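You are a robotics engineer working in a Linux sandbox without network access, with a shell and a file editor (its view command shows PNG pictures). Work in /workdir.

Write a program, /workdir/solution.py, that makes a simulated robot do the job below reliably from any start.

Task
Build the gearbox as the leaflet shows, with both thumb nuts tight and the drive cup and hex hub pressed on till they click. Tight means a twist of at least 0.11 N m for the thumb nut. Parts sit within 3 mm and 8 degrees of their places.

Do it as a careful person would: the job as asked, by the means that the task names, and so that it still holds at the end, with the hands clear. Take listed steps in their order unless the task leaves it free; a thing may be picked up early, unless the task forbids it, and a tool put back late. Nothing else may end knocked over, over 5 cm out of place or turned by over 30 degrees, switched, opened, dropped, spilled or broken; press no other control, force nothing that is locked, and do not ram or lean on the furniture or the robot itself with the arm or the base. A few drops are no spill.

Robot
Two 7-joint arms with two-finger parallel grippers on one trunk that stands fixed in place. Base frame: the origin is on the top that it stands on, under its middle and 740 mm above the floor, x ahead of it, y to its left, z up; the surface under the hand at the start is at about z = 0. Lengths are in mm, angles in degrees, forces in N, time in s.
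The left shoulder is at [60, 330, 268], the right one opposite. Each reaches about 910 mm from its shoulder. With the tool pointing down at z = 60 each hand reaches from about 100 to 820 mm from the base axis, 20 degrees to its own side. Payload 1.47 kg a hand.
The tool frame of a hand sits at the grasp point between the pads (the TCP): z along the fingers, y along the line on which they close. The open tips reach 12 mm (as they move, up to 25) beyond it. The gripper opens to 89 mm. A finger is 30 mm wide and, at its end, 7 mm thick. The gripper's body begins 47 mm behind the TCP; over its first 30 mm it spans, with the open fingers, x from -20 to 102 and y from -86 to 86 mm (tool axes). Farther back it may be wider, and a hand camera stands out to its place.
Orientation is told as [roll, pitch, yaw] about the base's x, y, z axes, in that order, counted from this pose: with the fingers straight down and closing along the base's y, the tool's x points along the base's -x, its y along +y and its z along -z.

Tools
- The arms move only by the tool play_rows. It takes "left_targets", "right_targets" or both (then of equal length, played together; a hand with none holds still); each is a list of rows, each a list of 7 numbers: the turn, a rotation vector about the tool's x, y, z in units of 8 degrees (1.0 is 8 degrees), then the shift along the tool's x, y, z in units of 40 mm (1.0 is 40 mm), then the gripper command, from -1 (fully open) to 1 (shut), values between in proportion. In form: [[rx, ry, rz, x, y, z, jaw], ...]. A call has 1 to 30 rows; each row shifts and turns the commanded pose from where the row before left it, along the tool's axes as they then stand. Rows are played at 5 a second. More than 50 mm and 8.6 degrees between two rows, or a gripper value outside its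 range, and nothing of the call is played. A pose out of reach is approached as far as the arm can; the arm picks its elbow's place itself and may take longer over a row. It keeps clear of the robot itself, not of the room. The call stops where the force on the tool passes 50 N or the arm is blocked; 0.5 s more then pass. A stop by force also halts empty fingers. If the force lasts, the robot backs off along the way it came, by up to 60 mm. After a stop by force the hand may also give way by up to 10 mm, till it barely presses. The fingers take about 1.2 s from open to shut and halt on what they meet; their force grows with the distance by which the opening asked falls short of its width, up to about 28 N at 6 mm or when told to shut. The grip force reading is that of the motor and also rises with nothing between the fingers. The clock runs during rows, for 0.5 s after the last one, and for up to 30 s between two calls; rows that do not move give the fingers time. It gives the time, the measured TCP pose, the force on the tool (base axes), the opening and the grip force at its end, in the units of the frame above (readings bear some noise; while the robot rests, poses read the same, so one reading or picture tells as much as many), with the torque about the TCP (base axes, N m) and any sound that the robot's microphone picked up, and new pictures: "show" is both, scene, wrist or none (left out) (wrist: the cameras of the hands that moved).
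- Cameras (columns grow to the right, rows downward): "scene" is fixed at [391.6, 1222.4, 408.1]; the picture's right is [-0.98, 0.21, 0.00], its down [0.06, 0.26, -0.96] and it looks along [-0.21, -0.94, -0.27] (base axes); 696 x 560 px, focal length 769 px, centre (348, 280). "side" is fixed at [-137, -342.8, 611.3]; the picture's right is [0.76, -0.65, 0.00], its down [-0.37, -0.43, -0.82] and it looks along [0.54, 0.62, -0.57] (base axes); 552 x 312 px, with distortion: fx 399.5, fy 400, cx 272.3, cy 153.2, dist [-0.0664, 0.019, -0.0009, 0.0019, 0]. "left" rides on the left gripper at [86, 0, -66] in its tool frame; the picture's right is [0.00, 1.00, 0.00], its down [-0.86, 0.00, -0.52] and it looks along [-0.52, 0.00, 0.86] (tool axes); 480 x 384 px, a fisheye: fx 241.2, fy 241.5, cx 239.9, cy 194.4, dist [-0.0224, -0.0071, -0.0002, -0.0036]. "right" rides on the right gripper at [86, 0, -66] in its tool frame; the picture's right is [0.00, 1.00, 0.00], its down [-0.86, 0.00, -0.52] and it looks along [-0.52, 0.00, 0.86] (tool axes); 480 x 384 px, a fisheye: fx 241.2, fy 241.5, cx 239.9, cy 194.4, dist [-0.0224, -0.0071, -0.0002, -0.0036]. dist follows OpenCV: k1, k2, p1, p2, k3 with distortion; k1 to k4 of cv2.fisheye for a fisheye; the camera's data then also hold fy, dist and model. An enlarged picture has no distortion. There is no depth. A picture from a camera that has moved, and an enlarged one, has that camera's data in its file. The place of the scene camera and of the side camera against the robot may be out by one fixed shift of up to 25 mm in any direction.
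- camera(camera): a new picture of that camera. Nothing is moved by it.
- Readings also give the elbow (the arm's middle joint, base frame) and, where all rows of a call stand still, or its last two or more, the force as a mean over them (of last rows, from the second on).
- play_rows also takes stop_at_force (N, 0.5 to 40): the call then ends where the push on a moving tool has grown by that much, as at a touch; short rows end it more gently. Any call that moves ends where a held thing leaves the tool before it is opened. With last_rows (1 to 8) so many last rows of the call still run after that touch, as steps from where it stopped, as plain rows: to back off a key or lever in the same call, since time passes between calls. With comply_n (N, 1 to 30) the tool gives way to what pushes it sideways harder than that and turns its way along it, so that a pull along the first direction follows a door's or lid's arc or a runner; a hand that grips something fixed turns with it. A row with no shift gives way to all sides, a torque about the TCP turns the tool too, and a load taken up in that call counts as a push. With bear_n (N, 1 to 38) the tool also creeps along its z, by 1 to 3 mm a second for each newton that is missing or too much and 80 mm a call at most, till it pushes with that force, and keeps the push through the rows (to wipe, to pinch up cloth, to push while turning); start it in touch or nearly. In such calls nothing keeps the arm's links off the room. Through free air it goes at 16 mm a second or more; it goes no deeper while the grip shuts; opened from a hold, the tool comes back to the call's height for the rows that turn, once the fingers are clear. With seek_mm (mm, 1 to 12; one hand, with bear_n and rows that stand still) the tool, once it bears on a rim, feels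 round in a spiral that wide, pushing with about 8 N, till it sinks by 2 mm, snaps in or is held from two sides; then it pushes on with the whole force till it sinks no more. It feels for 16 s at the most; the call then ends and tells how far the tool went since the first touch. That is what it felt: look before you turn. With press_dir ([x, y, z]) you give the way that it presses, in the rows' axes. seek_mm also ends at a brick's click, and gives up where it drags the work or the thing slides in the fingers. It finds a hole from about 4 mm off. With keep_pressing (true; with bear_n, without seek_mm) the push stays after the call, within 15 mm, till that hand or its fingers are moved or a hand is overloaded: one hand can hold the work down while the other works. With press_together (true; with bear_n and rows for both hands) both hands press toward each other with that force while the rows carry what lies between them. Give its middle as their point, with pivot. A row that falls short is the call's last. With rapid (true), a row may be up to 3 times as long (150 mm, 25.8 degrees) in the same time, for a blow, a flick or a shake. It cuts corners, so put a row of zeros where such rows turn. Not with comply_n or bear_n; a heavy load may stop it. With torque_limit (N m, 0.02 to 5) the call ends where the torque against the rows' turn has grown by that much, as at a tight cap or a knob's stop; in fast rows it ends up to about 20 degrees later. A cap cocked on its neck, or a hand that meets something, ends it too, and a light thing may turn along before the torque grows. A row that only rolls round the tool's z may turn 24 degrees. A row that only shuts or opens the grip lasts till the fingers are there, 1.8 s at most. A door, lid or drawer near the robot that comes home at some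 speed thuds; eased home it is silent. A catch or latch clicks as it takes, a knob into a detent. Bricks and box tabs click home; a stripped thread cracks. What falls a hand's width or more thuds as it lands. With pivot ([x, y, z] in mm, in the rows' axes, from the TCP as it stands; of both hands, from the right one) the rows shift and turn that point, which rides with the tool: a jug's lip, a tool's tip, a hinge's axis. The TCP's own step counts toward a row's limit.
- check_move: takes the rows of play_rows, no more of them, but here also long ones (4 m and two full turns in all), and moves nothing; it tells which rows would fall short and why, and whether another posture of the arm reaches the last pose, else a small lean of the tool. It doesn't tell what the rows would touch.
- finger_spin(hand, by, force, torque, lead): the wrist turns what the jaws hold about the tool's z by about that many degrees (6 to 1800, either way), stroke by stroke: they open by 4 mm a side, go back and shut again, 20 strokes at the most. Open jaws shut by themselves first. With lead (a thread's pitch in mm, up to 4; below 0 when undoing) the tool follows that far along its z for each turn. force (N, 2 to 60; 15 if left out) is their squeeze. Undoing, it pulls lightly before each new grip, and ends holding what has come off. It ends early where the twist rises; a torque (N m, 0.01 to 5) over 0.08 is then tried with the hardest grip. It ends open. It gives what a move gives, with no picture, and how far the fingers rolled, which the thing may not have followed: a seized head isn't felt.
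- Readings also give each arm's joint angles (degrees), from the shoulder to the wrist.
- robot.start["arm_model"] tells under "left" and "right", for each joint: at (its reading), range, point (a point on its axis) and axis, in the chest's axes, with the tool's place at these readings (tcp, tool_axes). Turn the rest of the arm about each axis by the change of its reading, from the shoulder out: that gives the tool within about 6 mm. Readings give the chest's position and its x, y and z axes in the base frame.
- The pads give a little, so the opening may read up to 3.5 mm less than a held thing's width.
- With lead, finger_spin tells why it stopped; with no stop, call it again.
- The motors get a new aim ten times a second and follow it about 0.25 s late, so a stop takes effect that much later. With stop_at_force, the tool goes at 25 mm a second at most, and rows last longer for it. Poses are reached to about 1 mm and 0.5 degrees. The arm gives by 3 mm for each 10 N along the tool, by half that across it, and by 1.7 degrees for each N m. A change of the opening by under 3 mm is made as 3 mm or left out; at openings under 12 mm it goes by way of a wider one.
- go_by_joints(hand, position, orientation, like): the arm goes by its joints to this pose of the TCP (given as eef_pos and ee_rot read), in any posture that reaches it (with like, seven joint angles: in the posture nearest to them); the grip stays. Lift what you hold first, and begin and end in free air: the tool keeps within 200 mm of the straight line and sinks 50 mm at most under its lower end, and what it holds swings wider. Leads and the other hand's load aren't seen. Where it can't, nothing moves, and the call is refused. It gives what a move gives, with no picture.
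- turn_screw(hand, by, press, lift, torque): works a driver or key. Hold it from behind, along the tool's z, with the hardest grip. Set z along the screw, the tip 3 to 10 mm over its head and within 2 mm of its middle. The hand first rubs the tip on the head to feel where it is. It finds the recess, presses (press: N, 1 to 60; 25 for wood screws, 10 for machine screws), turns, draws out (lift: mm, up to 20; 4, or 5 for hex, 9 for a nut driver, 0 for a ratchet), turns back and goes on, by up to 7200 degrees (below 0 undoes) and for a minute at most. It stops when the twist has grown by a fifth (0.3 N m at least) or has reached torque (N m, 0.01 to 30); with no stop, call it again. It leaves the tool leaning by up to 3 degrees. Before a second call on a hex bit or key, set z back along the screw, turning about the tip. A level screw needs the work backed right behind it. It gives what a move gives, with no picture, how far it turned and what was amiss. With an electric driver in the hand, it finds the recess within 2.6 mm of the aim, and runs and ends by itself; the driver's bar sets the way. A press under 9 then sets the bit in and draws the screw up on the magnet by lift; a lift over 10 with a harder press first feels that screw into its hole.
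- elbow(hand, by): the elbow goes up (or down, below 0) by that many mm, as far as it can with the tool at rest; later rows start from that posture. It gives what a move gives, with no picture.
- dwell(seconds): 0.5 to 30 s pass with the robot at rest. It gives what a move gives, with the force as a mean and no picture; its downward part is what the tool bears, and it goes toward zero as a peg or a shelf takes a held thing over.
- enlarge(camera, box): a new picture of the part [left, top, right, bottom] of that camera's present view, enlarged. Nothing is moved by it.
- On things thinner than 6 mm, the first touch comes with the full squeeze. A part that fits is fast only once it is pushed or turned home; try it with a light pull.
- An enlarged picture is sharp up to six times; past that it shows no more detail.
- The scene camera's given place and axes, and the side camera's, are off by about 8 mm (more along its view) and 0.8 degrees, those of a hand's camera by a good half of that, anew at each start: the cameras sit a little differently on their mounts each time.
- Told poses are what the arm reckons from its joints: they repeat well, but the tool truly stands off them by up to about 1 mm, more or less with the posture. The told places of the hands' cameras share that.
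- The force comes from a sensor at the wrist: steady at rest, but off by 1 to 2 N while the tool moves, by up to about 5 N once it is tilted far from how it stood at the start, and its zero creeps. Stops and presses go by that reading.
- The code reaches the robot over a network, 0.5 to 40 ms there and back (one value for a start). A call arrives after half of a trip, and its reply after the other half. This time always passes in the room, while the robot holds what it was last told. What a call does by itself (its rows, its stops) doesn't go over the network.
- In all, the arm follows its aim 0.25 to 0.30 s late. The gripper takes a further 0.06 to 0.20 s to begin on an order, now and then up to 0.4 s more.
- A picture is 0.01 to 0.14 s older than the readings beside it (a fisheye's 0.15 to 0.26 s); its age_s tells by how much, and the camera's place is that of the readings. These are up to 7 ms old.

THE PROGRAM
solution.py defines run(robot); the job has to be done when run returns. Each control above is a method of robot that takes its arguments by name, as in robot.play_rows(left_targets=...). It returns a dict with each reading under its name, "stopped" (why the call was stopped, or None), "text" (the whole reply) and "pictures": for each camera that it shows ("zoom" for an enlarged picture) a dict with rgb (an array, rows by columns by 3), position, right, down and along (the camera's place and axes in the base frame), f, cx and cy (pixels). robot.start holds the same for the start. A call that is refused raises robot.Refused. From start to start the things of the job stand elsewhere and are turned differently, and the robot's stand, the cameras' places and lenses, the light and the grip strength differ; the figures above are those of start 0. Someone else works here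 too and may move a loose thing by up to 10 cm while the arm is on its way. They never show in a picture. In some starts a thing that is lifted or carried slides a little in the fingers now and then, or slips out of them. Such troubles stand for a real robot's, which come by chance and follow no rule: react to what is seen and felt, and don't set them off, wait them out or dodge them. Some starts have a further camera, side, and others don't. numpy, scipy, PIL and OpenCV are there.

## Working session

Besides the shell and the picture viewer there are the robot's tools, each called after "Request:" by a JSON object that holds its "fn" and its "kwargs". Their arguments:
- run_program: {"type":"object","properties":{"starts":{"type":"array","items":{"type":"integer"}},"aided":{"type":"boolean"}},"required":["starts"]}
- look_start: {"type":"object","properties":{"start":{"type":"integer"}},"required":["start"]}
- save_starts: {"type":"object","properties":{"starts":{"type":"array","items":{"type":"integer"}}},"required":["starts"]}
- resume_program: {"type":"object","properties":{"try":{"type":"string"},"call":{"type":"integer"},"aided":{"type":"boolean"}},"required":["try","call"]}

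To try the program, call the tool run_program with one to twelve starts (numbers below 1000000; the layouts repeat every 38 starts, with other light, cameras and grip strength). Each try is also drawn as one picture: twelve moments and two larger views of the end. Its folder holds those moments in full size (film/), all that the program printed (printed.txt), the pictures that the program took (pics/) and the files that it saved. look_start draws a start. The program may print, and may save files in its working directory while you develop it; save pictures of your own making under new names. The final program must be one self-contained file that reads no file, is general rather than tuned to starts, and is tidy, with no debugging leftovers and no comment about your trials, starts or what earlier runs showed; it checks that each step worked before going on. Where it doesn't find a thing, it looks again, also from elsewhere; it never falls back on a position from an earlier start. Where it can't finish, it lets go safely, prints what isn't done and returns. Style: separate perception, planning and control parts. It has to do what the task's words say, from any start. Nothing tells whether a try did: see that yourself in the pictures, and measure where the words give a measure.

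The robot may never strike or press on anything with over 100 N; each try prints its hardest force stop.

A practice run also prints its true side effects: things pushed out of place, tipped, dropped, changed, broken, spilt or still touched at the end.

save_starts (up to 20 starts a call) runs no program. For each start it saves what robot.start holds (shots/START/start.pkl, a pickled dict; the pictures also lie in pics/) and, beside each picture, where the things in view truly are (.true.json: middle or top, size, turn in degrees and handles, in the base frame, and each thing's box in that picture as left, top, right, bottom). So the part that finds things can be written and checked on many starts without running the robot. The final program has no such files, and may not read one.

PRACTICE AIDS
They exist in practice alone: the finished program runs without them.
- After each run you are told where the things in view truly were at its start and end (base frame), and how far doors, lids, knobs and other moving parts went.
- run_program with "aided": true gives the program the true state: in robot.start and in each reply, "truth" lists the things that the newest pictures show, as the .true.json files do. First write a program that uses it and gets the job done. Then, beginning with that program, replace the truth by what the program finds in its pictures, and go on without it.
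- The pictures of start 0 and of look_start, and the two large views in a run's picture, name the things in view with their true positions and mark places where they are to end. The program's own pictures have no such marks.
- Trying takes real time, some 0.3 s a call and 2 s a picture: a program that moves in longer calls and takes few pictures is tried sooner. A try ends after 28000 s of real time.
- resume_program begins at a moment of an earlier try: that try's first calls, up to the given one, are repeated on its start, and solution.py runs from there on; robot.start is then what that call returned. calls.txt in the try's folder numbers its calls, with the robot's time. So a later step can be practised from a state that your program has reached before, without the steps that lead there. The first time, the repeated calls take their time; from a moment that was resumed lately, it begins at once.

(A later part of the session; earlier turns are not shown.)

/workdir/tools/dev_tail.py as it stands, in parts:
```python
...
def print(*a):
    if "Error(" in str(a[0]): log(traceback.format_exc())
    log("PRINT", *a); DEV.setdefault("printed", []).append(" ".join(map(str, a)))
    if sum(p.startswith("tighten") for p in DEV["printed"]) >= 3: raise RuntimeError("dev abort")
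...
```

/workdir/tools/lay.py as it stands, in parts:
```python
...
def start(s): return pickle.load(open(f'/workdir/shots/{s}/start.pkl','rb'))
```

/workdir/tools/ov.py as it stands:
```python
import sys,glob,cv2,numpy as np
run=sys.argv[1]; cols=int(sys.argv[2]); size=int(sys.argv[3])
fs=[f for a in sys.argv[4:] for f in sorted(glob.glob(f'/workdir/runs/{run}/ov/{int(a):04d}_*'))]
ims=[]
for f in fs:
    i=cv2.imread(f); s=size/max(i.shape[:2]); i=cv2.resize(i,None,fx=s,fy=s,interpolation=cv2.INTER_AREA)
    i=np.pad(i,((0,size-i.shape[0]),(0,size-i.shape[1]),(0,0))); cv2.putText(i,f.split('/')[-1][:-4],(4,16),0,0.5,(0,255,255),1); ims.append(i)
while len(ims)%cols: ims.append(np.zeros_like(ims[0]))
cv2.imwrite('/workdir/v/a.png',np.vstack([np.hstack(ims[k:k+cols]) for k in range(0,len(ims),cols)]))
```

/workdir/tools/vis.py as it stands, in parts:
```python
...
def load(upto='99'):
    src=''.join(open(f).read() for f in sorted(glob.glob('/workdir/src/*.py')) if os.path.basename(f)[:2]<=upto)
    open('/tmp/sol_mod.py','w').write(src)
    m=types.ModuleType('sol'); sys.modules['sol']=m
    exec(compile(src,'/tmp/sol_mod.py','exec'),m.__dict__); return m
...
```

```bash
cd /workdir && cat > /tmp/j.py <<'E'
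import sys; sys.path.insert(0,'/workdir/tools')
import pickle,glob,numpy as np
np.set_printoptions(suppress=True,precision=1,linewidth=200)
for f in sorted(glob.glob('/workdir/runs/048_start223/pk/04[4-9]*.pkl')):
    d=pickle.load(open(f,'rb'))
    print(f[-12:],{h:(a['joints'],a['tool'][:3,3]) for h,a in d['arms'].items()})
E
python /tmp/j.py; python - <<'E'
import pickle,glob,numpy as np
f=sorted(glob.glob('/workdir/shots/*/start.pkl'))[0]
d=pickle.load(open(f,'rb'))
print(d['arm_model']['right']['range'])
E
```

```text
/0441_me.pkl {'left': (array([  1. , -28.2,   0.4, 157.8,   0.4,  50.4,  15.9]), array([357.3, 322.5, 145.9])), 'right': (array([ -1. , -28.5,   0.7, 123.7,   0.3,  84.9,  -0.3]), array([ 390.1, -329.9,  349.9]))}
/0442_se.pkl {'left': (array([  1. , -28.2,   0.4, 157.8,   0.4,  50.4,  15.9]), array([357.3, 322.5, 145.9])), 'right': (array([ -1. , -28.5,   0.7, 123.7,   0.3,  84.9,  -0.3]), array([ 390.1, -329.9,  349.9]))}
/0449_me.pkl {'left': (array([-61.5, -28.4,   1.1, 123.6,   0.6,  84.9,  -0.6]), array([225.2, 616. , 350. ])), 'right': (array([ 42.6,  14.8,   2.1, 146.7, -46.2, -28.2,  18.9]), array([311.5, 106.6, 106.9]))}
[[-175.0, 175.0], [-116.0, 118.0], [-175.0, 175.0], [-3.0, 181.0], [-175.0, 175.0], [-95.0, 178.0], [-175.0, 175.0]]
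```

```bash
cd /workdir && grep -h "REFUSED" runs/*/log.txt | sed 's/.*} //' | sort | uniq -c; grep -c "REFUSED" runs/04[3-8]*/log.txt | grep -v ":0"; for n in 218 220; do grep -n -B4 -A6 "REFUSED" runs/048_start$n/log.txt | sed -E 's/([0-9]\.[0-9])[0-9]+/\1/g' | cut -c1-260; echo; done; grep -l check_move runs/*/solution.py | head -3
```

```text
      1 [  12.  -37.    0.  176.   62.   75. -140.] [ 174. -108.  152.] lee 10.1 REFUSED it found no way there; nothing moved
      1 [  12.  -37.    0.  178.   62.   75. -140.] [ 164. -110.  145.] lee 9.2 REFUSED it found no way there; nothing moved
      1 [  12.  -37.    0.  180.   62.   75. -140.] [ 154. -112.  138.] lee 8.2 REFUSED it found no way there; nothing moved
      1 [ 12. -37.   0. 176.  62.  75.   0.] [ 174. -108.  152.] lee 10.1 REFUSED it found no way there; nothing moved
      1 [ 12. -37.   0. 178.  62.  75.   0.] [ 165. -110.  145.] lee 9.2 REFUSED it found no way there; nothing moved
      1 [ 12. -37.   0. 180.  62.  75.   0.] [ 154. -112.  138.] lee 8.2 REFUSED it found no way there; nothing moved
     41 it found no way there; nothing moved
runs/043_start245/log.txt:2
runs/048_start218/log.txt:1
runs/048_start220/log.txt:1
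runs/048_start223/log.txt:23
490-[ 479  1977s] close_on the hex hub right [ 364.2 -175.7   32.5] lean 28 cost 1.8
491-[ 480  1979s]     play_ r 17 {'stop_at_force': 5} [ 364.3 -176.    33.2] [  0.  -28.1  67.3] w 31.5 F [-0.1  0.3  0.1] Tz -0.0 2s  
492-[ 481  1980s]     play_ r 1  [ 364.3 -176.    33.3] [  0.  -28.1  67.3] w 19.5 F [-0.1  0.3  0.1] Tz -0.0 1s  
493-[ 482  1982s]     play_ r 6  [ 363.8 -176.2  108.2] [  0.  -28.1  67.3] w 19.5 F [-0.1  0.3 -0.3] Tz -0.0 1s  
494:[ 483  1983s] REFUSED go_by_joints {'hand': 'right', 'position': [469.2, -105.9, 122.5], 'orientation': [-31.1, 17.6, 143.9], 'like': [32.6, 0.0, 0.7, 155.5, 18.1, -11.3, 45.5]} it found no way there; nothing moved
495-[ 483  1983s] PRINT fit the hex hub: a move of the right arm was refused: it found no way there; nothing moved
496-[ 484  1984s]     play_ r 3  [ 363.6 -176.3  159.6] [ -0.1 -28.1  67.3] w 19.5 F [ 0.   0.3 -0.1] Tz -0.0 1s  
497-[ 485  1986s]     go_by r   [ 325.8 -114.3  106.3] [ 10.   11.5 106.1] w 19.5 F [-0.2  0.4 -0.1] Tz 0.0 2s  
498-[ 486  1987s]     go_by r   [402.8 -22.  105.7] [  0.4  59.9 135.1] w 19.5 F [-0.2  0.  -0.1] Tz 0.0 2s  
499-[ 488  1991s]     play_ r 15 {'stop_at_force': 4} [402.7 -21.9  38.9] [  0.4  59.8 135.6] w 19.5 F [-0.3  0.3  0.2] Tz 0.0 3s  
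500-[ 489  1993s]     play_ r 5 {'stop_at_force': 3} [402.5 -22.1  29.2] [  0.4  59.8 135.5] w 19.5 F [-0.2  0.1  0.2] Tz 0.0 2s  

190-[ 186   435s] close_on the cover right [228.1 318.6  36.4] lean 15 cost 2.2
191-[ 187   440s]     play_ r 25 {'stop_at_force': 5} [228.8 318.7  36.4] [  0.1 -15.3 170.2] w 69.2 F [ 0.  -0.2  0. ] Tz -0.0 5s  
192-[ 188   442s]     play_ r 1  [228.8 318.8  36.6] [  0.1 -15.2 170.2] w 58.0 F [0.  0.1 0. ] Tz -0.0 3s  
193-[ 189   446s]     play_ r 9  [308.9 304.9 110.9] [  0.1 -15.2 170.2] w 58.0 F [-0.1 -0.2 -0.8] Tz -0.0 3s  
194:[ 190   447s] REFUSED go_by_joints {'hand': 'right', 'position': [445.9, 192.5, 126.1], 'orientation': [0.1, -15.1, -23.4], 'like': [58.1, 38.9, 0.0, 80.0, -17.4, 59.6, -89.7]} it found no way there; nothing moved
195-[ 190   447s] PRINT fit the cover: a move of the right arm was refused: it found no way there; nothing moved
196-[ 191   449s]     go_by r   [294.5 268.3 221.7] [  0.  -15.2 170.2] w 58.0 F [ 0.1 -0.1 -0.6] Tz -0.0 2s  
197-[ 192   453s]     go_by r   [430.1 -82.8 111.8] [   0.1  -15.4 -120.3] w 58.0 F [ 0.  -0.3 -0.6] Tz -0.0 4s  
198-[ 194   461s]     play_ r 15 {'stop_at_force': 4} [429.1 -83.   45. ] [   0.1  -15.2 -120. ] w 58.0 F [-0.2 -0.3 -0.8] Tz -0.0 6s  
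199-[ 195   464s]     play_ r 6 {'stop_at_force': 3} [429.8 -82.8  36.5] [   0.1  -15.2 -120. ] w 58.0 F [-0.4 -0.4  0.8] Tz -0.0 3s stopped in row 6 (right hand): FORCE; the  
200-[ 196   466s]     play_ r 1  [429.8 -82.9  36.5] [   0.1  -15.2 -120. ] w 65.2 F [-0.2 -0.4 -0.2] Tz 0.0 2s  

runs/004_start3/solution.py
runs/026_start16/solution.py
runs/028_start16/solution.py
```

```bash
cd /workdir && cat src/30_eyes.py; cat src/27_bench.py
```

```text
RESTING = Doubt((4, 4, 0.7), (1, 1, 6))
UNMOVED = Doubt((1.5, 1.5, 0.5), (0.4, 0.4, 2))
ROUGH = Doubt((5, 5, 4), (1.5, 1.5, 6))
ASKEW = Doubt((5, 5, 5), (10, 10, 10))


def in_the_way(obstacles, eye, points):
    """For each point, whether any of these obstacles stands between it and the eye."""
    along = np.linspace(45, np.linalg.norm(points - eye, axis=1) - 10, 80, axis=1)
    samples = eye + unit(points - eye)[:, None] * along[..., None]
    return np.any([(obstacle.gap(samples, 3) < 3).any(axis=1) for obstacle in obstacles], axis=0)


def guesses_along(kind, eye, point, support, attitudes):
    """Poses in which a part rests at this height, with its heart on the line from the eye to a point."""
    guesses = []
    for tilt, yaw in attitudes:
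        resting = kind.resting(tilt, yaw, support * UP)
        heart = apply(resting, kind.heart)
        guesses.append(pose(on_ray(eye, point, heart[2]) - heart) @ resting)
    return guesses


def same_spin(kind, found, guess):
    """The found pose, of a round part turned about its axis to be most like the guess."""
    if not kind.round:
        return found
    return pose(found[:3, 3], turn_onto(guess[:3, 2], found[:3, 2]) @ guess[:3, :3])


def likeliest(kind, seen, guess, eye):
    """The pose of a part in the fingers, from where it is seen and where it was gripped.

    A picture tells the distance of a small part poorly, and a part that is clearly off has slid down, not aside.
    """
    middle = apply(guess, kind.shape.middle)
    offset, ray = apply(seen, kind.shape.middle) - middle, unit(middle - eye)
    sinking = np.clip(2 * abs(offset @ unit(UP - ray[2] * ray)) - 1.4, 0.3, 3.0)
    slide = (0.3 + np.linalg.norm(offset) / 10) ** 2 * np.eye(3) + sinking ** 2 * np.outer(UP, UP)
    blur = 0.3 ** 2 * np.eye(3) + 1.5 ** 2 * np.outer(ray, ray)
    return pose(slide @ np.linalg.solve(slide + blur, offset) - offset) @ seen


def camera_correction(sightings):
    """How a camera sits off its told place, from views of one thing that stands level on the bench.

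    Each sighting is the told pose of the camera, and the thing's pose in the camera's frame.
    """
    seen = sightings[0][0] @ sightings[0][1]
    level = shift(*seen[:2, 3]) @ turn("z", heading(seen[:3, 0]))

    def misses(x):
        thing = level @ nudge(x[6:])
        return np.concatenate(
            [six_of(inverse(thing) @ told @ nudge(x[:6]) @ local) / (0.3, 0.3, 0.7, 0.9, 0.9, 0.2)
             for told, local in sightings] + [x / (4, 4, 7, 0.25, 0.25, 0.3, 99, 99, 0.4, 0.1, 0.1, 99)])

    best = least_squares(misses, np.zeros(12))
    return nudge(best.x[:6]), level @ nudge(best.x[6:]), float(np.abs(best.fun).max())


class Matcher:
    """Fits a kind of part to one view, in which it has to show at least this share of its colour."""

    def __init__(self, bench, view, kind, blockers, calibrated, colour):
        self.bench, self.view, self.kind, self.blockers = bench, view, kind, blockers
        self.calibrated, self.colour = calibrated, colour
        self.model, self.doubt = bench.model(kind), RESTING if calibrated else ROUGH

    def off_colour(self, fit):
        """Whether a fit lacks the part's colour. Of the two caps, which are much alike, only the cup is red."""
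        if self.kind in (CUP, HUB) and (colour_share(self.view, CUP, fit.pose) > 0.2) != (self.kind is CUP):
            return True
        return fit.score < CERTAIN and colour_share(self.view, self.kind, fit.pose) < self.colour

    def weighed(self, fit):
        """The fit, marked down if a small part cannot rest there or does not show its colour there."""
        if not self.kind.round:
            return fit
        misfit = np.clip(self.bench.misfit(self.kind, fit.pose) - 1, 0, 5)
        faults = int(self.off_colour(fit)) + self.bench.buried(self.kind, fit.pose)
        return Fit(fit.pose, fit.score / (1 + faults) - 0.02 * misfit)

    def near(self, guesses, reach, doubt):
        return self.weighed(recognise(self.view, self.model, guesses, reach, doubt, self.blockers))

    def on(self, supports, point, reach, attitudes, doubt):
        """The best fit of the part at one of these heights, with one of these tilts and yaws."""
        return best_of([self.near(guesses_along(self.model, self.view.eye, point, support, attitudes), reach, doubt)
                        for support in supports])

    def resting(self, point, reach, attitudes):
        if not self.calibrated and len(attitudes) < 10:
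            return self.on((-7.0, 0.0, 7.0), point, reach, attitudes, self.doubt)
        return self.on(self.bench.supports(self.kind, self.view.eye, point), point, reach, attitudes, self.doubt)

    def resting_like(self, where, reach, offs=(0,)):
        """The best fit at rest that is much like this pose, give or take these turns."""
        tilt = min(self.model.rests, key=lambda rest: abs(rest - tilt_of(where)))
        yaw = heading(where[:3, 2 if self.model.round else 0])
        attitudes = [(tilt, yaw + off) for off in (offs if tilt % 180 or not self.model.round else (0,))]
        return self.resting(apply(where, self.model.heart), reach, attitudes)

    def askew(self, point, reach):
        attitudes = list(itertools.product(range(12, 180 if self.kind.round else 40, 15), range(0, 360, 18)))
        return self.on(self.bench.supports(self.kind, self.view.eye, point)[:2], point, reach, attitudes, ASKEW)

    def either_way(self, fit):
        """The fit, unless it is of a lying nut or cap that matches better when turned end for end."""
        if self.kind not in (CUP, HUB, NUT) or fit.score < 0.7 * SURE or abs(tilt_of(fit.pose) - 90) > 30:
            return fit
        turned = self.resting_like(fit.pose, 13, (175, 180, 185))
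        return turned if turned.score > fit.score + 0.02 else fit

    def settled(self, resting, *askew):
        """A fit at rest, unless one that is free to lean and to lie higher is clearly better."""
        resting = self.either_way(resting)
        best = best_of([resting, *askew])
        if best.score < 0.5 * SURE:
            return resting
        free = fit_shape(self.view, self.model.shape, best.pose, ASKEW, self.blockers, self.model.round)
        free = best_of([self.weighed(free), *askew])
        if free.score > resting.score + 0.04:
            resting = best_of([resting, self.resting_like(free.pose, 1.5)])
        return self.surfaced(free) if free.score > resting.score + 0.08 else resting

    def surfaced(self, fit):
        """The fit, drawn toward the eye if it lies in the bench: a picture tells the distance poorly."""
        sunk = max(0.0, -apply(fit.pose, self.model.shape.hull)[:, 2].min()) * self.calibrated
        heart = apply(fit.pose, self.model.heart)
        return Fit(pose(on_ray(self.view.eye, heart, heart[2] + sunk) - heart) @ fit.pose, fit.score)


class Eyes:
    """The cameras on the hands. What they see is noted on the bench."""

    def __init__(self, robot, arms, bench):
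        self.robot, self.arms, self.bench = robot, arms, bench
        self.corrections = {}

    def view(self, hand, picture):
        return View(picture, self.corrections.get(hand, np.eye(4)))

    def wide(self, hand):
        return self.view(hand, self.robot.camera(camera=hand)["pictures"][hand])

    def close(self, hand, point, radius):
        """An enlarged view of what lies within this radius of a point."""
        arm = self.arms[hand]
        local = apply(inverse(arm.tool @ arm.mount @ self.corrections.get(hand, np.eye(4))), point)
        middle, half = arm.lens.pixels(local), arm.lens.focal[0] * radius / np.linalg.norm(local)
        if not arm.lens.inside(middle, -half / 2):
            raise Failed(f"the {hand} camera does not look that way")
        box = np.clip([middle - half, middle + half], 0, (arm.lens.width, arm.lens.height))
        return self.view(hand, self.robot.enlarge(camera=hand, box=box.ravel().tolist())["pictures"]["zoom"])

    def blockers(self, view, point, radius, but=None):
        """The hands, and the known things that may hide part of what lies round this point."""
        shapes = [each for arm in self.arms.values() for each in arm.shapes()]
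        shapes += [(self.bench.model(thing.kind).plain, thing.pose) for thing in self.bench.things if thing is not but]
        way = unit(point - view.eye)
        return [(shape, where) for shape, where in shapes
                if np.linalg.norm(np.cross(apply(where, shape.middle) - view.eye, way)) < shape.size + radius]

    def matcher(self, hand, view, kind, blockers, colour):
        return Matcher(self.bench, view, kind, blockers, hand in self.corrections, colour)

    # ---- finding things ----

    def find_leaflets(self, hand):
        view = self.wide(hand)
        for leaflet in Chart(view).leaflets():
            same = [distance(leaflet[:3, 3], other[:3, 3]) < LEAFLET_WIDTH / 2 for other in self.bench.leaflets]
            if not any(same):
                self.bench.leaflets.append(leaflet)
            elif abs(leaflet[1, 3] - view.eye[1]) < 290:
                self.bench.leaflets[same.index(True)] = leaflet

    def search(self, hand, kinds, askew=False, least=SURE):
        """Looks from where the hand stands for what is missing of these kinds, and matches at least so well."""
        chart = Chart(self.wide(hand))
        for thing in self.bench.all(BASE) + self.bench.all(COVER):
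            chart.discount(apply(thing.pose, self.bench.model(thing.kind).plain.hull))
        for kind in kinds:
            most = self.bench.missing(kind) + (3 if len(kinds) > 1 else 5)
            points = list(on_ray(chart.eye, self.open_spots(chart, kind)[:most], 10.0))
            if askew and self.bench.base:
                seats = map(self.bench.seat_heart, self.bench.open_seats(kind))
                points = [point for point in seats if chart.view.inside(chart.view.project(point), 30)] + points
            doubtful = []
            for point in points:
                if self.bench.missing(kind):
                    alike = [other for other in KINDS if other.colour is kind.colour and self.bench.missing(other)]
                    thing = self.identify(hand, alike, point, askew)
                    (self.bench.note if thing.score > CERTAIN else doubtful.append)(thing)
            for thing in sorted(doubtful, key=lambda thing: -thing.score):
                near_kit = self.bench.outlying(self.bench.heart(thing)[1]) < 130
                if thing.score > least and near_kit and self.bench.missing(thing.kind):
                    self.bench.note(thing)

    def finds_in(self, hand, seat):
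        """Whether a part lies in a seat that was thought empty; if so, notes it."""
        thing = self.identify(hand, [seat.kind], self.bench.seat_heart(seat), True)
        return thing.score > CERTAIN and self.bench.note(thing)

    def open_spots(self, chart, kind):
        """The chart's spots for this kind that are not accounted for by anything known."""
        spots = chart.spots(self.bench.model(kind)) if self.bench.missing(kind) else np.empty((0, 3))
        spots = spots[self.bench.may_hold_kit(spots[:, 1])]
        known = [Obstacle(thing.kind.plain, thing.pose, -2.0) for thing in self.bench.things
                 if thing.kind.round or thing.kind.colour is kind.colour]
        known += [Obstacle(kind.plain, self.bench.base.pose @ seat.pose(z)) for seat, z in self.bench.built.items()
                  if seat.kind is kind and self.bench.base]
        robot = [each for arm in self.arms.values() for each in (arm.body(), arm.kinematics.stand)]
        spots = spots[:60]
        return spots[~in_the_way(known + robot + self.bench.furniture(), chart.eye, spots)] if len(spots) else spots

    def identify(self, hand, kinds, point, askew):
        """The thing of one of these kinds that best matches what shows near a point."""
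        size = max(self.bench.model(kind).shape.size for kind in kinds)
        reach = 9 + size / 4 + 9 * (hand not in self.corrections)
        radius = max(62, 1.15 * size + reach)
        view = self.close(hand, point, radius)
        blockers = self.blockers(view, point, radius)
        things = []
        for kind in kinds:
            match = self.matcher(hand, view, kind, blockers, 0.4)
            fit = match.resting(point, reach, orientations(match.model, match.model.rests))
            if fit.score > 0.7 * SURE:
                fit = best_of([fit, match.near([fit.pose], reach / 2, match.doubt)])
            fit = match.settled(fit, *([match.askew(point, reach)] if askew and fit.score < SURE else []))
            mere_oblong = kind is BEARING and abs(unit(fit.pose[:3, 3] - view.eye) @ fit.pose[:3, 2]) < 0.2
            things.append(Thing(kind, fit.pose, fit.score / (1 + mere_oblong)))
        return best_of(things)

    # ---- measuring known things ----

    def measure(self, hand, thing):
        """Gives a close view of a known thing, and the best fit near its noted pose."""
        model, heart = self.bench.model(thing.kind), self.bench.heart(thing)
        radius = max(50, model.shape.size + 15)
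        view = self.close(hand, heart, radius)
        blockers = self.blockers(view, heart, radius, thing)
        match = self.matcher(hand, view, thing.kind, blockers, 0.05 if thing.score > CERTAIN else 0.4)
        fit = match.resting_like(thing.pose, 16 if thing.kind is BASE else 12, (0, -5, 5))
        if thing.kind is BASE and match.calibrated:
            level = model.resting(0, heading(thing.pose[:3, 0]), heart * (1, 1, 0))
            unmoved = fit_shape(view, model.shape, level, UNMOVED, blockers)
            fit = unmoved if unmoved.score > fit.score - 0.02 else fit
        leans = min(abs(rest - tilt_of(thing.pose)) for rest in model.rests) > 4
        return view, match.settled(fit, *([match.near([thing.pose], 12, ASKEW)] if leans or fit.score < SURE else []))

    def confirm(self, hand, thing):
        """Notes where a known thing now stands, and tells whether it shows near its noted pose."""
        _, fit = self.measure(hand, thing)
        moved = distance(apply(fit.pose, self.bench.model(thing.kind).heart), self.bench.heart(thing))
        if fit.score > SURE and moved > 7:
            thing.pose = fit.pose
            _, fit = self.measure(hand, thing)
        if fit.score > SURE:
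            thing.pose, thing.score = fit.pose, max(thing.score, fit.score)
        return fit.score > SURE

    def check(self, hand, thing):
        """Makes sure where a known thing stands. If it has gone, looks round for it."""
        if not self.confirm(hand, thing):
            self.bench.forget(thing)
            self.search(hand, [thing.kind])
            raise Lost(f"the {thing.kind.name} is not where it was", self.bench.heart(thing))

    def check_rack(self, hand, rack):
        """Notes where a rack now stands, if it shows anywhere."""
        if not self.confirm(hand, rack):
            self.bench.things.remove(rack)
            self.search(hand, [rack.kind])
            if self.bench.missing(rack.kind):
                self.bench.things.append(rack)

    def check_load(self, hand):
        """Gives the pose in which the part lies in the fingers, or None if it does not show there."""
        arm = self.arms[hand]
        model, hold = arm.load.model, arm.load.hold
        guess = arm.tool @ inverse(hold.tool)
        view = self.close(hand, apply(guess, model.shape.middle), max(42, model.shape.size + 10))
        blockers = hand_shapes(arm.tool, hold.width)
        pads = arm.tool @ shift(z=tip_reach(hold.width) - 6)
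        across = arm.tool[:3, 1]
        upward = unit(np.cross(across, apply(guess, model.shape.middle) - view.eye))
        doubt = Doubt((1.5, 1, 1.5), (0.7, 3, 0.7), np.column_stack([upward, across, np.cross(upward, across)]))
        fits = []
        for swings, slides in (((0,), (0,)), (range(-36, 37, 6), (0, 6)), (range(-72, 73, 8), (3, 12))):
            if best_of(fits + [Fit(guess, 0.0)]).score < CERTAIN:
                fits += [recognise(view, model, [shift(z=-slide) @ pads @ turn("y", swing) @ inverse(pads) @ guess
                                                 for swing in swings], 4 + 2 * (len(swings) > 1), doubt, blockers)
                         for slide in slides]
        fit = best_of(fits)
        if fits[0].score > max(SURE, fit.score - 0.04 - 0.003 * angle_between(fit.pose[:3, 2], guess[:3, 2])):
            fit = fits[0]
        return likeliest(model, same_spin(model, fit.pose, guess), guess, view.eye) if fit.score > SURE else None

    def seated_height(self, hand, seat):
        """The height at which the part that is noted in this seat stands there, or None if it doesn't."""
        base, noted = self.bench.base, self.bench.built[seat]
        guess = base.pose @ seat.pose(noted)
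        middle = apply(guess, seat.kind.shape.middle)
        view = self.close(hand, middle, max(45, seat.kind.shape.size + 12))
        blockers = self.blockers(view, middle, 20, base) + [(self.bench.stack(without=seat), base.pose)]
        across = unit(np.cross(middle - view.eye, UP))
        sliding = Doubt((3, 0.6, 0.3), (3, 1.5, 1.5), np.column_stack([UP, across, np.cross(UP, across)]))
        fit = recognise(view, seat.kind, [guess], 7, sliding, blockers)
        found = inverse(base.pose) @ fit.pose
        centred = np.hypot(*(apply(found, seat.kind.heart) - apply(seat.pose(), seat.kind.heart))[:2]) < 2.0
        return found[2, 3] if fit.score > 0.8 * SURE and centred and tilt_of(found) < 6 else None

    # ---- the cameras' own places ----

    def sight_base(self, hand):
        """One sighting of the base: the view, the fitted pose, and what may hide a part of it."""
        view, fit = self.measure(hand, self.bench.base)
        return (view, fit.pose, self.blockers(view, fit.pose[:3, 3], 80, self.bench.base)) if fit.score > SURE else None

    def calibrate(self, hand, sightings):
        """Works out how the camera sits on its mount, and where the base stands."""
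        views, poses, blockers = zip(*sightings)
        for _ in range(3):
            fits = [recognise(view, self.bench.assembly, [guess], 3, ROUGH, hiding)
                    for view, guess, hiding in zip(views, poses, blockers)]
            correction, base, miss = camera_correction([(view.told, inverse(view.pose) @ fit.pose)
                                                        for view, fit in zip(views, fits)])
            poses = [base] * len(views)
            for view in views:
                view.pose = view.told @ correction
        if miss > 5:
            raise Lost("the views of the base do not agree", base[:3, 3])
        self.corrections[hand], self.bench.base.pose = correction, base


SURE, CERTAIN = 0.4, 0.56
KIT_LENGTH = 720.0


@dataclass(eq=False)
class Thing:
    """A loose thing on the bench, and how well it matched the picture in which it was found."""
    kind: Kind
    pose: np.ndarray
    score: float = 1.0


class Bench:
    """What is known of the bench: the loose things, the leaflets, and what is built on the base."""

    def __init__(self):
        self.things, self.ghosts, self.leaflets = [], [], []
        self.built = {}
        self.assembly = BASE
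        self.span = None

    @property
    def base(self):
        return next(iter(self.all(BASE)), None)

    def all(self, kind):
        return [thing for thing in self.things if thing.kind is kind]

    def model(self, kind):
        """The kind as it now looks: the base bears what is built on it."""
        return self.assembly if kind is BASE else kind

    def heart(self, thing):
        return apply(thing.pose, self.model(thing.kind).heart)

    def missing(self, kind):
        return max(0, kind.count - len(self.all(kind)) - sum(seat.kind is kind for seat in self.built))

    def seat_heart(self, seat):
        return apply(self.base.pose @ seat.pose(), seat.kind.heart)

    def open_seats(self, kind):
        """The empty seats into which a part of this kind may have fallen."""
        return [seat for seat in [seat for seat in SEATS if seat not in self.built][:3] if seat.kind is kind]

    def build(self, seat, height):
        """Notes the height of the foot of the part in this seat, or with None that it is empty."""
        self.built = {other: z for other, z in {**self.built, seat: height}.items() if z is not None}
        stack = self.stack()
        self.assembly = replace(BASE, shape=stack, plain=stack, colour=(COVER if LID in self.built else BASE).colour)

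    def at_seat(self, seat):
        """The loose parts of its kind that lie about level in this seat, each with its pose against the seat."""
        found = [(thing, inverse(self.base.pose @ seat.pose(0)) @ thing.pose) for thing in self.all(seat.kind)]
        return [(thing, where) for thing, where in found
                if np.hypot(*where[:2, 3]) < 5 and -11 < where[2, 3] - seat.home < 14 and abs(where[2, 2]) > 0.75]

    def adopt(self, seat):
        """Notes a loose part as built in if it already stands in this seat, and tells whether one does."""
        for thing, where in self.at_seat(seat):
            centred = seat in NUTS + CAPS or np.hypot(*where[:2, 3]) < 2
            if centred and where[2, 3] < seat.highest and tilt_of(where) < 6:
                self.things.remove(thing)
                self.build(seat, seat.home)
                return True
        return False

    def stack(self, without=None):
        """The shape of the base with the parts on it; those that can lean or turn are not drawn."""
        left_out = [without] + LOWER_BEARINGS * (LID in self.built)
        return Stack([(BASE.shape, np.zeros(3), True)]
                     + [(seat.kind.plain, seat.pose(z)[:3, 3], seat.kind in (BEARING, COVER))
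                        for seat, z in self.built.items() if seat not in left_out])

    def stretch(self):
        """From where to where along the bench the kit is known to lie."""
        ys = [self.heart(thing)[1] for thing in self.things] + list(self.span or ())
        return (min(ys), max(ys)) if ys else None

    def note_span(self):
        self.span = self.stretch()

    def outlying(self, ys):
        """How far beyond the kit's known stretch these places lie."""
        low, high = self.stretch() or (-np.inf, np.inf)
        return np.maximum(low - ys, ys - high).clip(0)

    def may_hold_kit(self, ys):
        """Which of these places are near enough to the rest of the kit for a part of it to lie there."""
        low, high = self.stretch() or (0, 0)
        return self.outlying(ys) < max(KIT_LENGTH - (high - low), 200)

    def supports(self, kind, eye, point):
        """The heights on which a part that is seen along this line may rest."""
        if kind is BASE or not kind.sections:
            return [0.0]
        heights, floor = {0.0, RACK_SHOULDER * (kind is BEARING)}, 0.0
        for thing in self.things:
            if not thing.kind.round and thing.kind is not kind and tilt_of(thing.pose) < 5:
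                for solid in self.model(thing.kind).plain.solids:
                    inset = solid.inset(apply(inverse(thing.pose), on_ray(eye, point, solid.top + 5)))
                    if solid.radius > 5.5 and inset > -6:
                        heights.add(solid.top)
                        floor = max(floor, solid.top * (inset > 10))
        heights = {height for height in heights if height >= floor}
        for seat in SEATS if self.base else ():
            place, seen = (self.base.pose @ seat.pose())[:3, 3], on_ray(eye, point, seat.home + kind.heart[2])
            if seat.kind is kind and distance(seen, place) < 12 + kind.heart[2]:
                heights.add(seat.home)
        return sorted(heights, reverse=True)

    def misfit(self, kind, where):
        """How far a part at this pose would stick into something else, or float above everything."""
        points = apply(where, kind.flesh)
        return abs(np.max([-points[:, 2]] + [self.model(thing.kind).plain.depth(apply(inverse(thing.pose), points))
                                             for thing in self.things if thing.kind is not kind]))

    def buried(self, kind, where):
        """Whether a part at this pose would have its heart inside a nut or cap that is built in."""
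        return any(seat.kind.plain.gap(apply(inverse(self.base.pose @ seat.pose(z)) @ where, kind.heart[None]))[0] < 0
                   for seat, z in self.built.items() if self.base and seat in NUTS + CAPS)

    def note(self, thing):
        """Notes a thing that was seen, and tells whether it is new. Where one proved false, it takes a better match."""
        def are_there(things):
            return sum(distance(self.heart(other), self.heart(thing)) < thing.kind.shape.size
                       for other in things if other.kind is thing.kind)

        built = [Thing(seat.kind, self.base.pose @ seat.pose(z)) for seat, z in self.built.items() if self.base]
        new = thing.score > min(SURE + 0.06 * are_there(self.ghosts), CERTAIN) and not are_there(self.things + built)
        if new:
            self.things.append(thing)
        return new

    def forget(self, thing):
        self.things.remove(thing)
        self.ghosts.append(thing)

    def near(self, thing, kinds):
        """The other things of these kinds that stand close to a thing."""
        hull = apply(thing.pose, thing.kind.plain.hull)
        return [other for other in self.things if other.kind in kinds and other is not thing
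                and Obstacle(other.kind.plain, other.pose).gap(hull, np.inf).min() < 25]

    def loose(self, *without):
        return [Obstacle(self.model(thing.kind).plain, thing.pose, 0.0 if thing.kind is BASE else 1.0)
                for thing in self.things if thing not in without]

    def furniture(self):
        return [Obstacle(LEAFLET, leaflet, 6.0) for leaflet in self.leaflets] + TRUNK

    def unknown(self):
        """The room that the hands keep out of, since no picture has shown it to be empty."""
        far = 1500.0
        low, high = self.span or ((self.heart(self.base)[1] + way * 60 for way in (-1, 1)) if self.base else (0, 0))
        blocks = [((-far, high + 110, 0), (far, far, 145)), ((-far, -far, 0), (far, low - 160, 145)),
                  ((-far, -far, 0), (far, min(-455, low - 450), far)), ((735, -far, 0), (far, far, far))]
        if not self.span:
            blocks.append(((-far, -far, 0), (far, far, 70 if self.base else 145)))
        if not self.leaflets:
            blocks.append(((425, -far, 0), (far, far, 280)))
        return [Obstacle(Block(*corners)) for corners in blocks]
```

```bash
cd /workdir && grep -n -A3 check_move runs/028_start16/solution.py | tail -20 | cut -c1-220; head -c 2500 runs/028_start16/printed.txt; echo; head -c 1500 runs/026_start16/printed.txt; cat tools/ed.py
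```

```text
2601:                t = robot.check_move(**{arm.hand + "_targets": np.array(rows).tolist()})["text"]
2602-                out.append(dict(hand=arm.hand, q=arm.joints.copy(), oq=other.joints.copy(), otool=other.tool.copy(), tools=tools, text=t))
2603-            if time.time() - t0 > 500: break
2604-    pickle.dump(out, open("probe.pkl", "wb")); print(len(out))
Traceback (most recent call last):
  File "solution.py", line 2574, in run
    R.rise(370 - R.tool[2, 3]); L.rise(100); J.bench.span = (-300, 600); J.park("right")
                                                                         ~~~~~~^^^^^^^^^
  File "solution.py", line 2183, in park
    self.go(hand, self.planner.parking(hand), alone=False)
    ~~~~~~~^^^^^^^^^^^^^^^^^^^^^^^^^^^^^^^^^^^^^^^^^^^^^^^
  File "solution.py", line 2180, in go
    self.arms[hand].follow(route)
    ~~~~~~~~~~~~~~~~~~~~~~^^^^^^^
  File "solution.py", line 2078, in follow
    self.swing(posture)
    ~~~~~~~~~~^^^^^^^^^
  File "solution.py", line 2085, in swing
    self.call(self.robot.go_by_joints, hand=self.hand, position=tool[:3, 3].tolist(),
    ~~~~~~~~~^^^^^^^^^^^^^^^^^^^^^^^^^^^^^^^^^^^^^^^^^^^^^^^^^^^^^^^^^^^^^^^^^^^^^^^^
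  File "solution.py", line 2036, in call
    raise Balked(stopped, self.hand, self.tool)
<run_path>.Balked: stopped (right hand): the force on the tool passed its limit at 50 N (the readings are from after the stop); the commanded pose is now the measured one

def sub(f,a,b,n=1):
    f='/workdir/'+f; s=open(f).read(); assert s.count(a)>=1,(f,a); assert n==0 or s.count(a)==n,('many',s.count(a),a); open(f,'w').write(s.replace(a,b))
def block(f,start,end,new):
    f='/workdir/'+f; s=open(f).read(); assert s.count(start)==1,(s.count(start),start); i=s.index(start); j=s.index(end,i+len(start)) if end else len(s); open(f,'w').write(s[:i]+new+s[j:])
```

```bash
cd /workdir && sed -n 1,45p runs/048_start224/log.txt | cut -c1-200; python tools/ov.py 048_start224 3 400 12 19 22
```

```text
[   2     3s] STEP find the kit
[   3     4s]     play_ l 5  [385.7 -67.  370.1] [0. 0. 0.] w 88.8 F [0.1 0.5 0.4] Tz -0.01 1s  
[   4     8s]     go_by l   [400.3 290.  370. ] [   0.1    0.1 -179.9] w 88.8 F [0. 0. 0.] Tz 0.0 3s  
[   6    11s]     play_ r 8  [ 426.1 -452.1  370. ] [ 0.  -0.1  0. ] w 88.8 F [ 0.1  0.  -0.1] Tz 0.01 3s  
[   7    15s]     go_by r   [ 399.8 -290.2  369.6] [   0.    -0.1 -179.8] w 88.8 F [ 0.1 -0.3 -0.1] Tz 0.01 4s  
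[   9    19s] leaflets [array([524.1, 433.6])]
[  10    21s] leaflets [array([524.1, 433.6]), array([ 523.7, -302.7])]
[  12    27s] identify base l [ 390.3 -217.5] 0.43 [ 398.8 -229.1   -0.6] t1.0 h-24.2 cpu 2
[  13    31s] identify base l [273.  564.2] 0.22 - cpu 2
[  15    36s]     go_by l   [224.5 615.9 349.6] [   0.1    0.  -120. ] w 88.8 F [-0.1  0.3  0. ] Tz -0.01 2s  
[  17    39s]     go_by r   [ 448.1 -210.   169.2] [   0.1    0.  -160.1] w 88.8 F [-0.2  0.   0.4] Tz 0.0 1s  
[  19    41s] measure base r 0.30 [ 391.6 -223.    -6.2] t0.4 h-22.4 moved [-7.2  6.1 -5.6]
[  20    45s]     go_by r   [ 397.7 -238.3   96.5] [ 0.   0.2 79.7] w 88.8 F [-0.5  0.   0.3] Tz 0.01 3s  
[  22    49s] measure base r 0.29 [ 401.6 -217.2   -7.7] t0.4 h-22.7 moved [ 2.8 11.9 -7.1]
[  23    54s]     go_by r   [ 375.1 -210.7  130.9] [ -0.1  -0.1 -39.9] w 88.8 F [ 0.1 -0.2  0.3] Tz 0.0 5s  
[  25    58s] measure base r 0.28 [ 401.7 -228.7   -8.7] t0.3 h-23.3 moved [ 2.9  0.4 -8.2]
[  26    61s]     go_by r   [ 466.  -284.1  131.8] [  0.2 -18.1 139.8] w 88.8 F [-0.3 -0.4 -0.1] Tz -0.02 4s  
[  28    64s] measure base r 0.28 [ 396.2 -217.9   -2. ] t0.6 h-24.5 moved [-2.6 11.2 -1.4]
[  29    67s]     go_by r   [ 401.6 -209.8  114.1] [  -0.1    0.  -100. ] w 88.8 F [-0.1  0.  -0.1] Tz 0.01 2s  
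[  31    70s] measure base r 0.29 [ 394.1 -228.2   -6.6] t0.3 h-22.3 moved [-4.7  0.9 -6. ]
[  31    70s] PRINT find the kit: the base is not where it was seen
[  32    74s]     play_ r 15  [ 401.9 -210.2  370.4] [  -0.2    0.1 -100.1] w 88.8 F [ 0.  -0.4  0.3] Tz 0.0 4s  
[  33    76s]     go_by r   [ 400.1 -290.2  370. ] [ -0.1   0.  179.8] w 88.8 F [ 0.1 -0.2  0.1] Tz 0.01 2s  
[  35    78s]     play_ l 4  [224.8 615.5 369.6] [   0.    0. -120.] w 88.8 F [-0.4  0.2 -0.2] Tz -0.01 1s  
[  36    80s]     go_by l   [400.2 289.1 369.6] [  0.1  -0.1 180. ] w 88.8 F [-0.4  0.3  0.2] Tz 0.0 2s  
[  38    83s] leaflets [array([524.1, 433.5]), array([ 523.7, -302.7])]
[  39    84s] leaflets [array([524.1, 433.5]), array([ 524.1, -300.7])]
[  41    88s] identify base l [ 390.2 -217.6] 0.42 [ 398.5 -228.6    0.1] t0.4 h158.0 cpu 2
[  42    96s] identify base l [275.  564.1] 0.24 - cpu 1
[  44   100s]     go_by l   [224.6 616.1 349.9] [   0.2    0.  -120. ] w 88.8 F [ 0.   0.1 -0.3] Tz -0.01 2s  
[  46   103s]     go_by r   [ 448.3 -209.8  170.4] [  -0.2   -0.3 -160.2] w 88.8 F [ 0.  -0.4  0.4] Tz 0.01 1s  
[  48   107s] measure base r 0.24 [ 389.6 -225.    -8.7] t0.6 h162.8 moved [-8.9  3.6 -8.8]
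[  49   110s]     go_by r   [ 397.  -237.7   97. ] [-0.1  0.1 80.1] w 88.8 F [ 0.2 -0.3  0.4] Tz 0.02 3s  
[  51   114s] measure base r 0.26 [ 400.7 -217.9   -7.4] t0.2 h160.7 moved [ 2.2 10.7 -7.6]
[  52   118s]     go_by r   [ 375.2 -209.7  131.3] [ -0.1  -0.2 -39.8] w 88.8 F [-0.1 -0.4  0.4] Tz 0.01 4s  
[  54   122s] measure base r 0.29 [ 400.4 -228.3   -6.5] t0.3 h157.4 moved [ 1.9  0.3 -6.6]
[  55   126s]     go_by r   [ 464.7 -283.4  133. ] [ -0.1 -18.2 140. ] w 88.8 F [-0.2 -0.4  0.3] Tz -0.02 3s  
[  57   130s] measure base r 0.29 [ 395.3 -218.9   -2.3] t0.7 h158.6 moved [-3.1  9.7 -2.4]
[  58   133s]     go_by r   [ 401.4 -209.5  114.6] [   0.     0.  -100.1] w 88.8 F [-0.3 -0.5 -0.2] Tz -0.01 3s  
[  60   136s] measure base r 0.28 [ 394.1 -227.7   -5.7] t0.2 h158.2 moved [-4.4  0.9 -5.8]
[  60   136s] PRINT find the kit: the base is not where it was seen
[  61   139s]     play_ r 15  [ 400.9 -209.3  369.2] [   0.    0. -100.] w 88.8 F [-0.3 -0.2  0.1] Tz 0.0 3s  
[  62   141s]     go_by r   [ 400. -290.  370.] [ -0.4   0.  179.9] w 88.8 F [-0.2  0.   0.1] Tz 0.0 2s  
[  64   143s]     play_ l 4  [225.  615.7 369.7] [   0.1    0.1 -120.1] w 88.8 F [-0.2  0.2  0.5] Tz -0.01 1s  
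[  65   145s]     go_by l   [400.  289.4 369.7] [   0.     0.  -179.9] w 88.8 F [ 0.1  0.  -0.1] Tz -0.01 2s  
```

View /workdir/v/a.png

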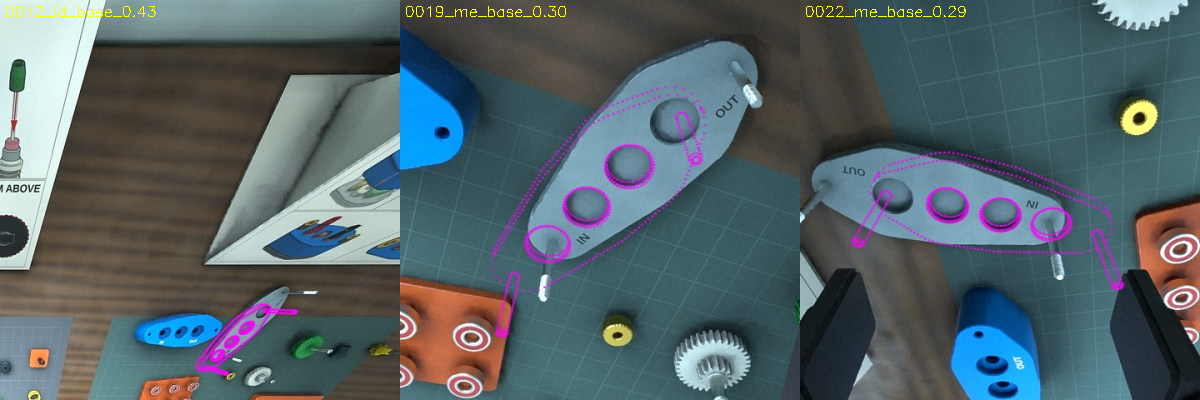

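```bash
cd /workdir && ls runs/048_start224/pk | head; ls runs/028_start16 runs/029* runs/030* | head -40; python - <<'E'
import pickle,glob
for f in glob.glob('/workdir/runs/0[23]*/probe.pkl')[:1]:
    d=pickle.load(open(f,'rb')); 
    seen=set()
    for e in d:
        t=e['text']
        k=t[:25]
        if k not in seen: seen.add(k); print(repr(t[:500]))
        if len(seen)>3: break
E
```

```text
0009_wide.pkl
0010_wide.pkl
0011_wide.pkl
0012_id.pkl
0013_id.pkl
0014_wide.pkl
0019_me.pkl
0022_me.pkl
0025_me.pkl
0028_me.pkl
runs/028_start16:
calls.txt
film
film.png
pics
printed.txt
solution.py

runs/029_start16:
calls.txt
film
film.png
pics
printed.txt
probe.pkl
solution.py

runs/030_start12:
calls.txt
film
film.png
pics
printed.txt
probe.pkl
solution.py
"left hand would fall short: row 18, 19, 20, 21, 22 (row 18: the arm would meet the robot's body; short by 13.0 mm and 0.0 degrees; no clear posture reaches the last pose from here)"
'every row is in reach'
"right hand would fall short: row 17, 18, 19, 20, 21, 22 (row 17: the arm would meet the robot's body; short by 9.0 mm and 0.0 degrees; no clear posture reaches the last pose from here)"
```

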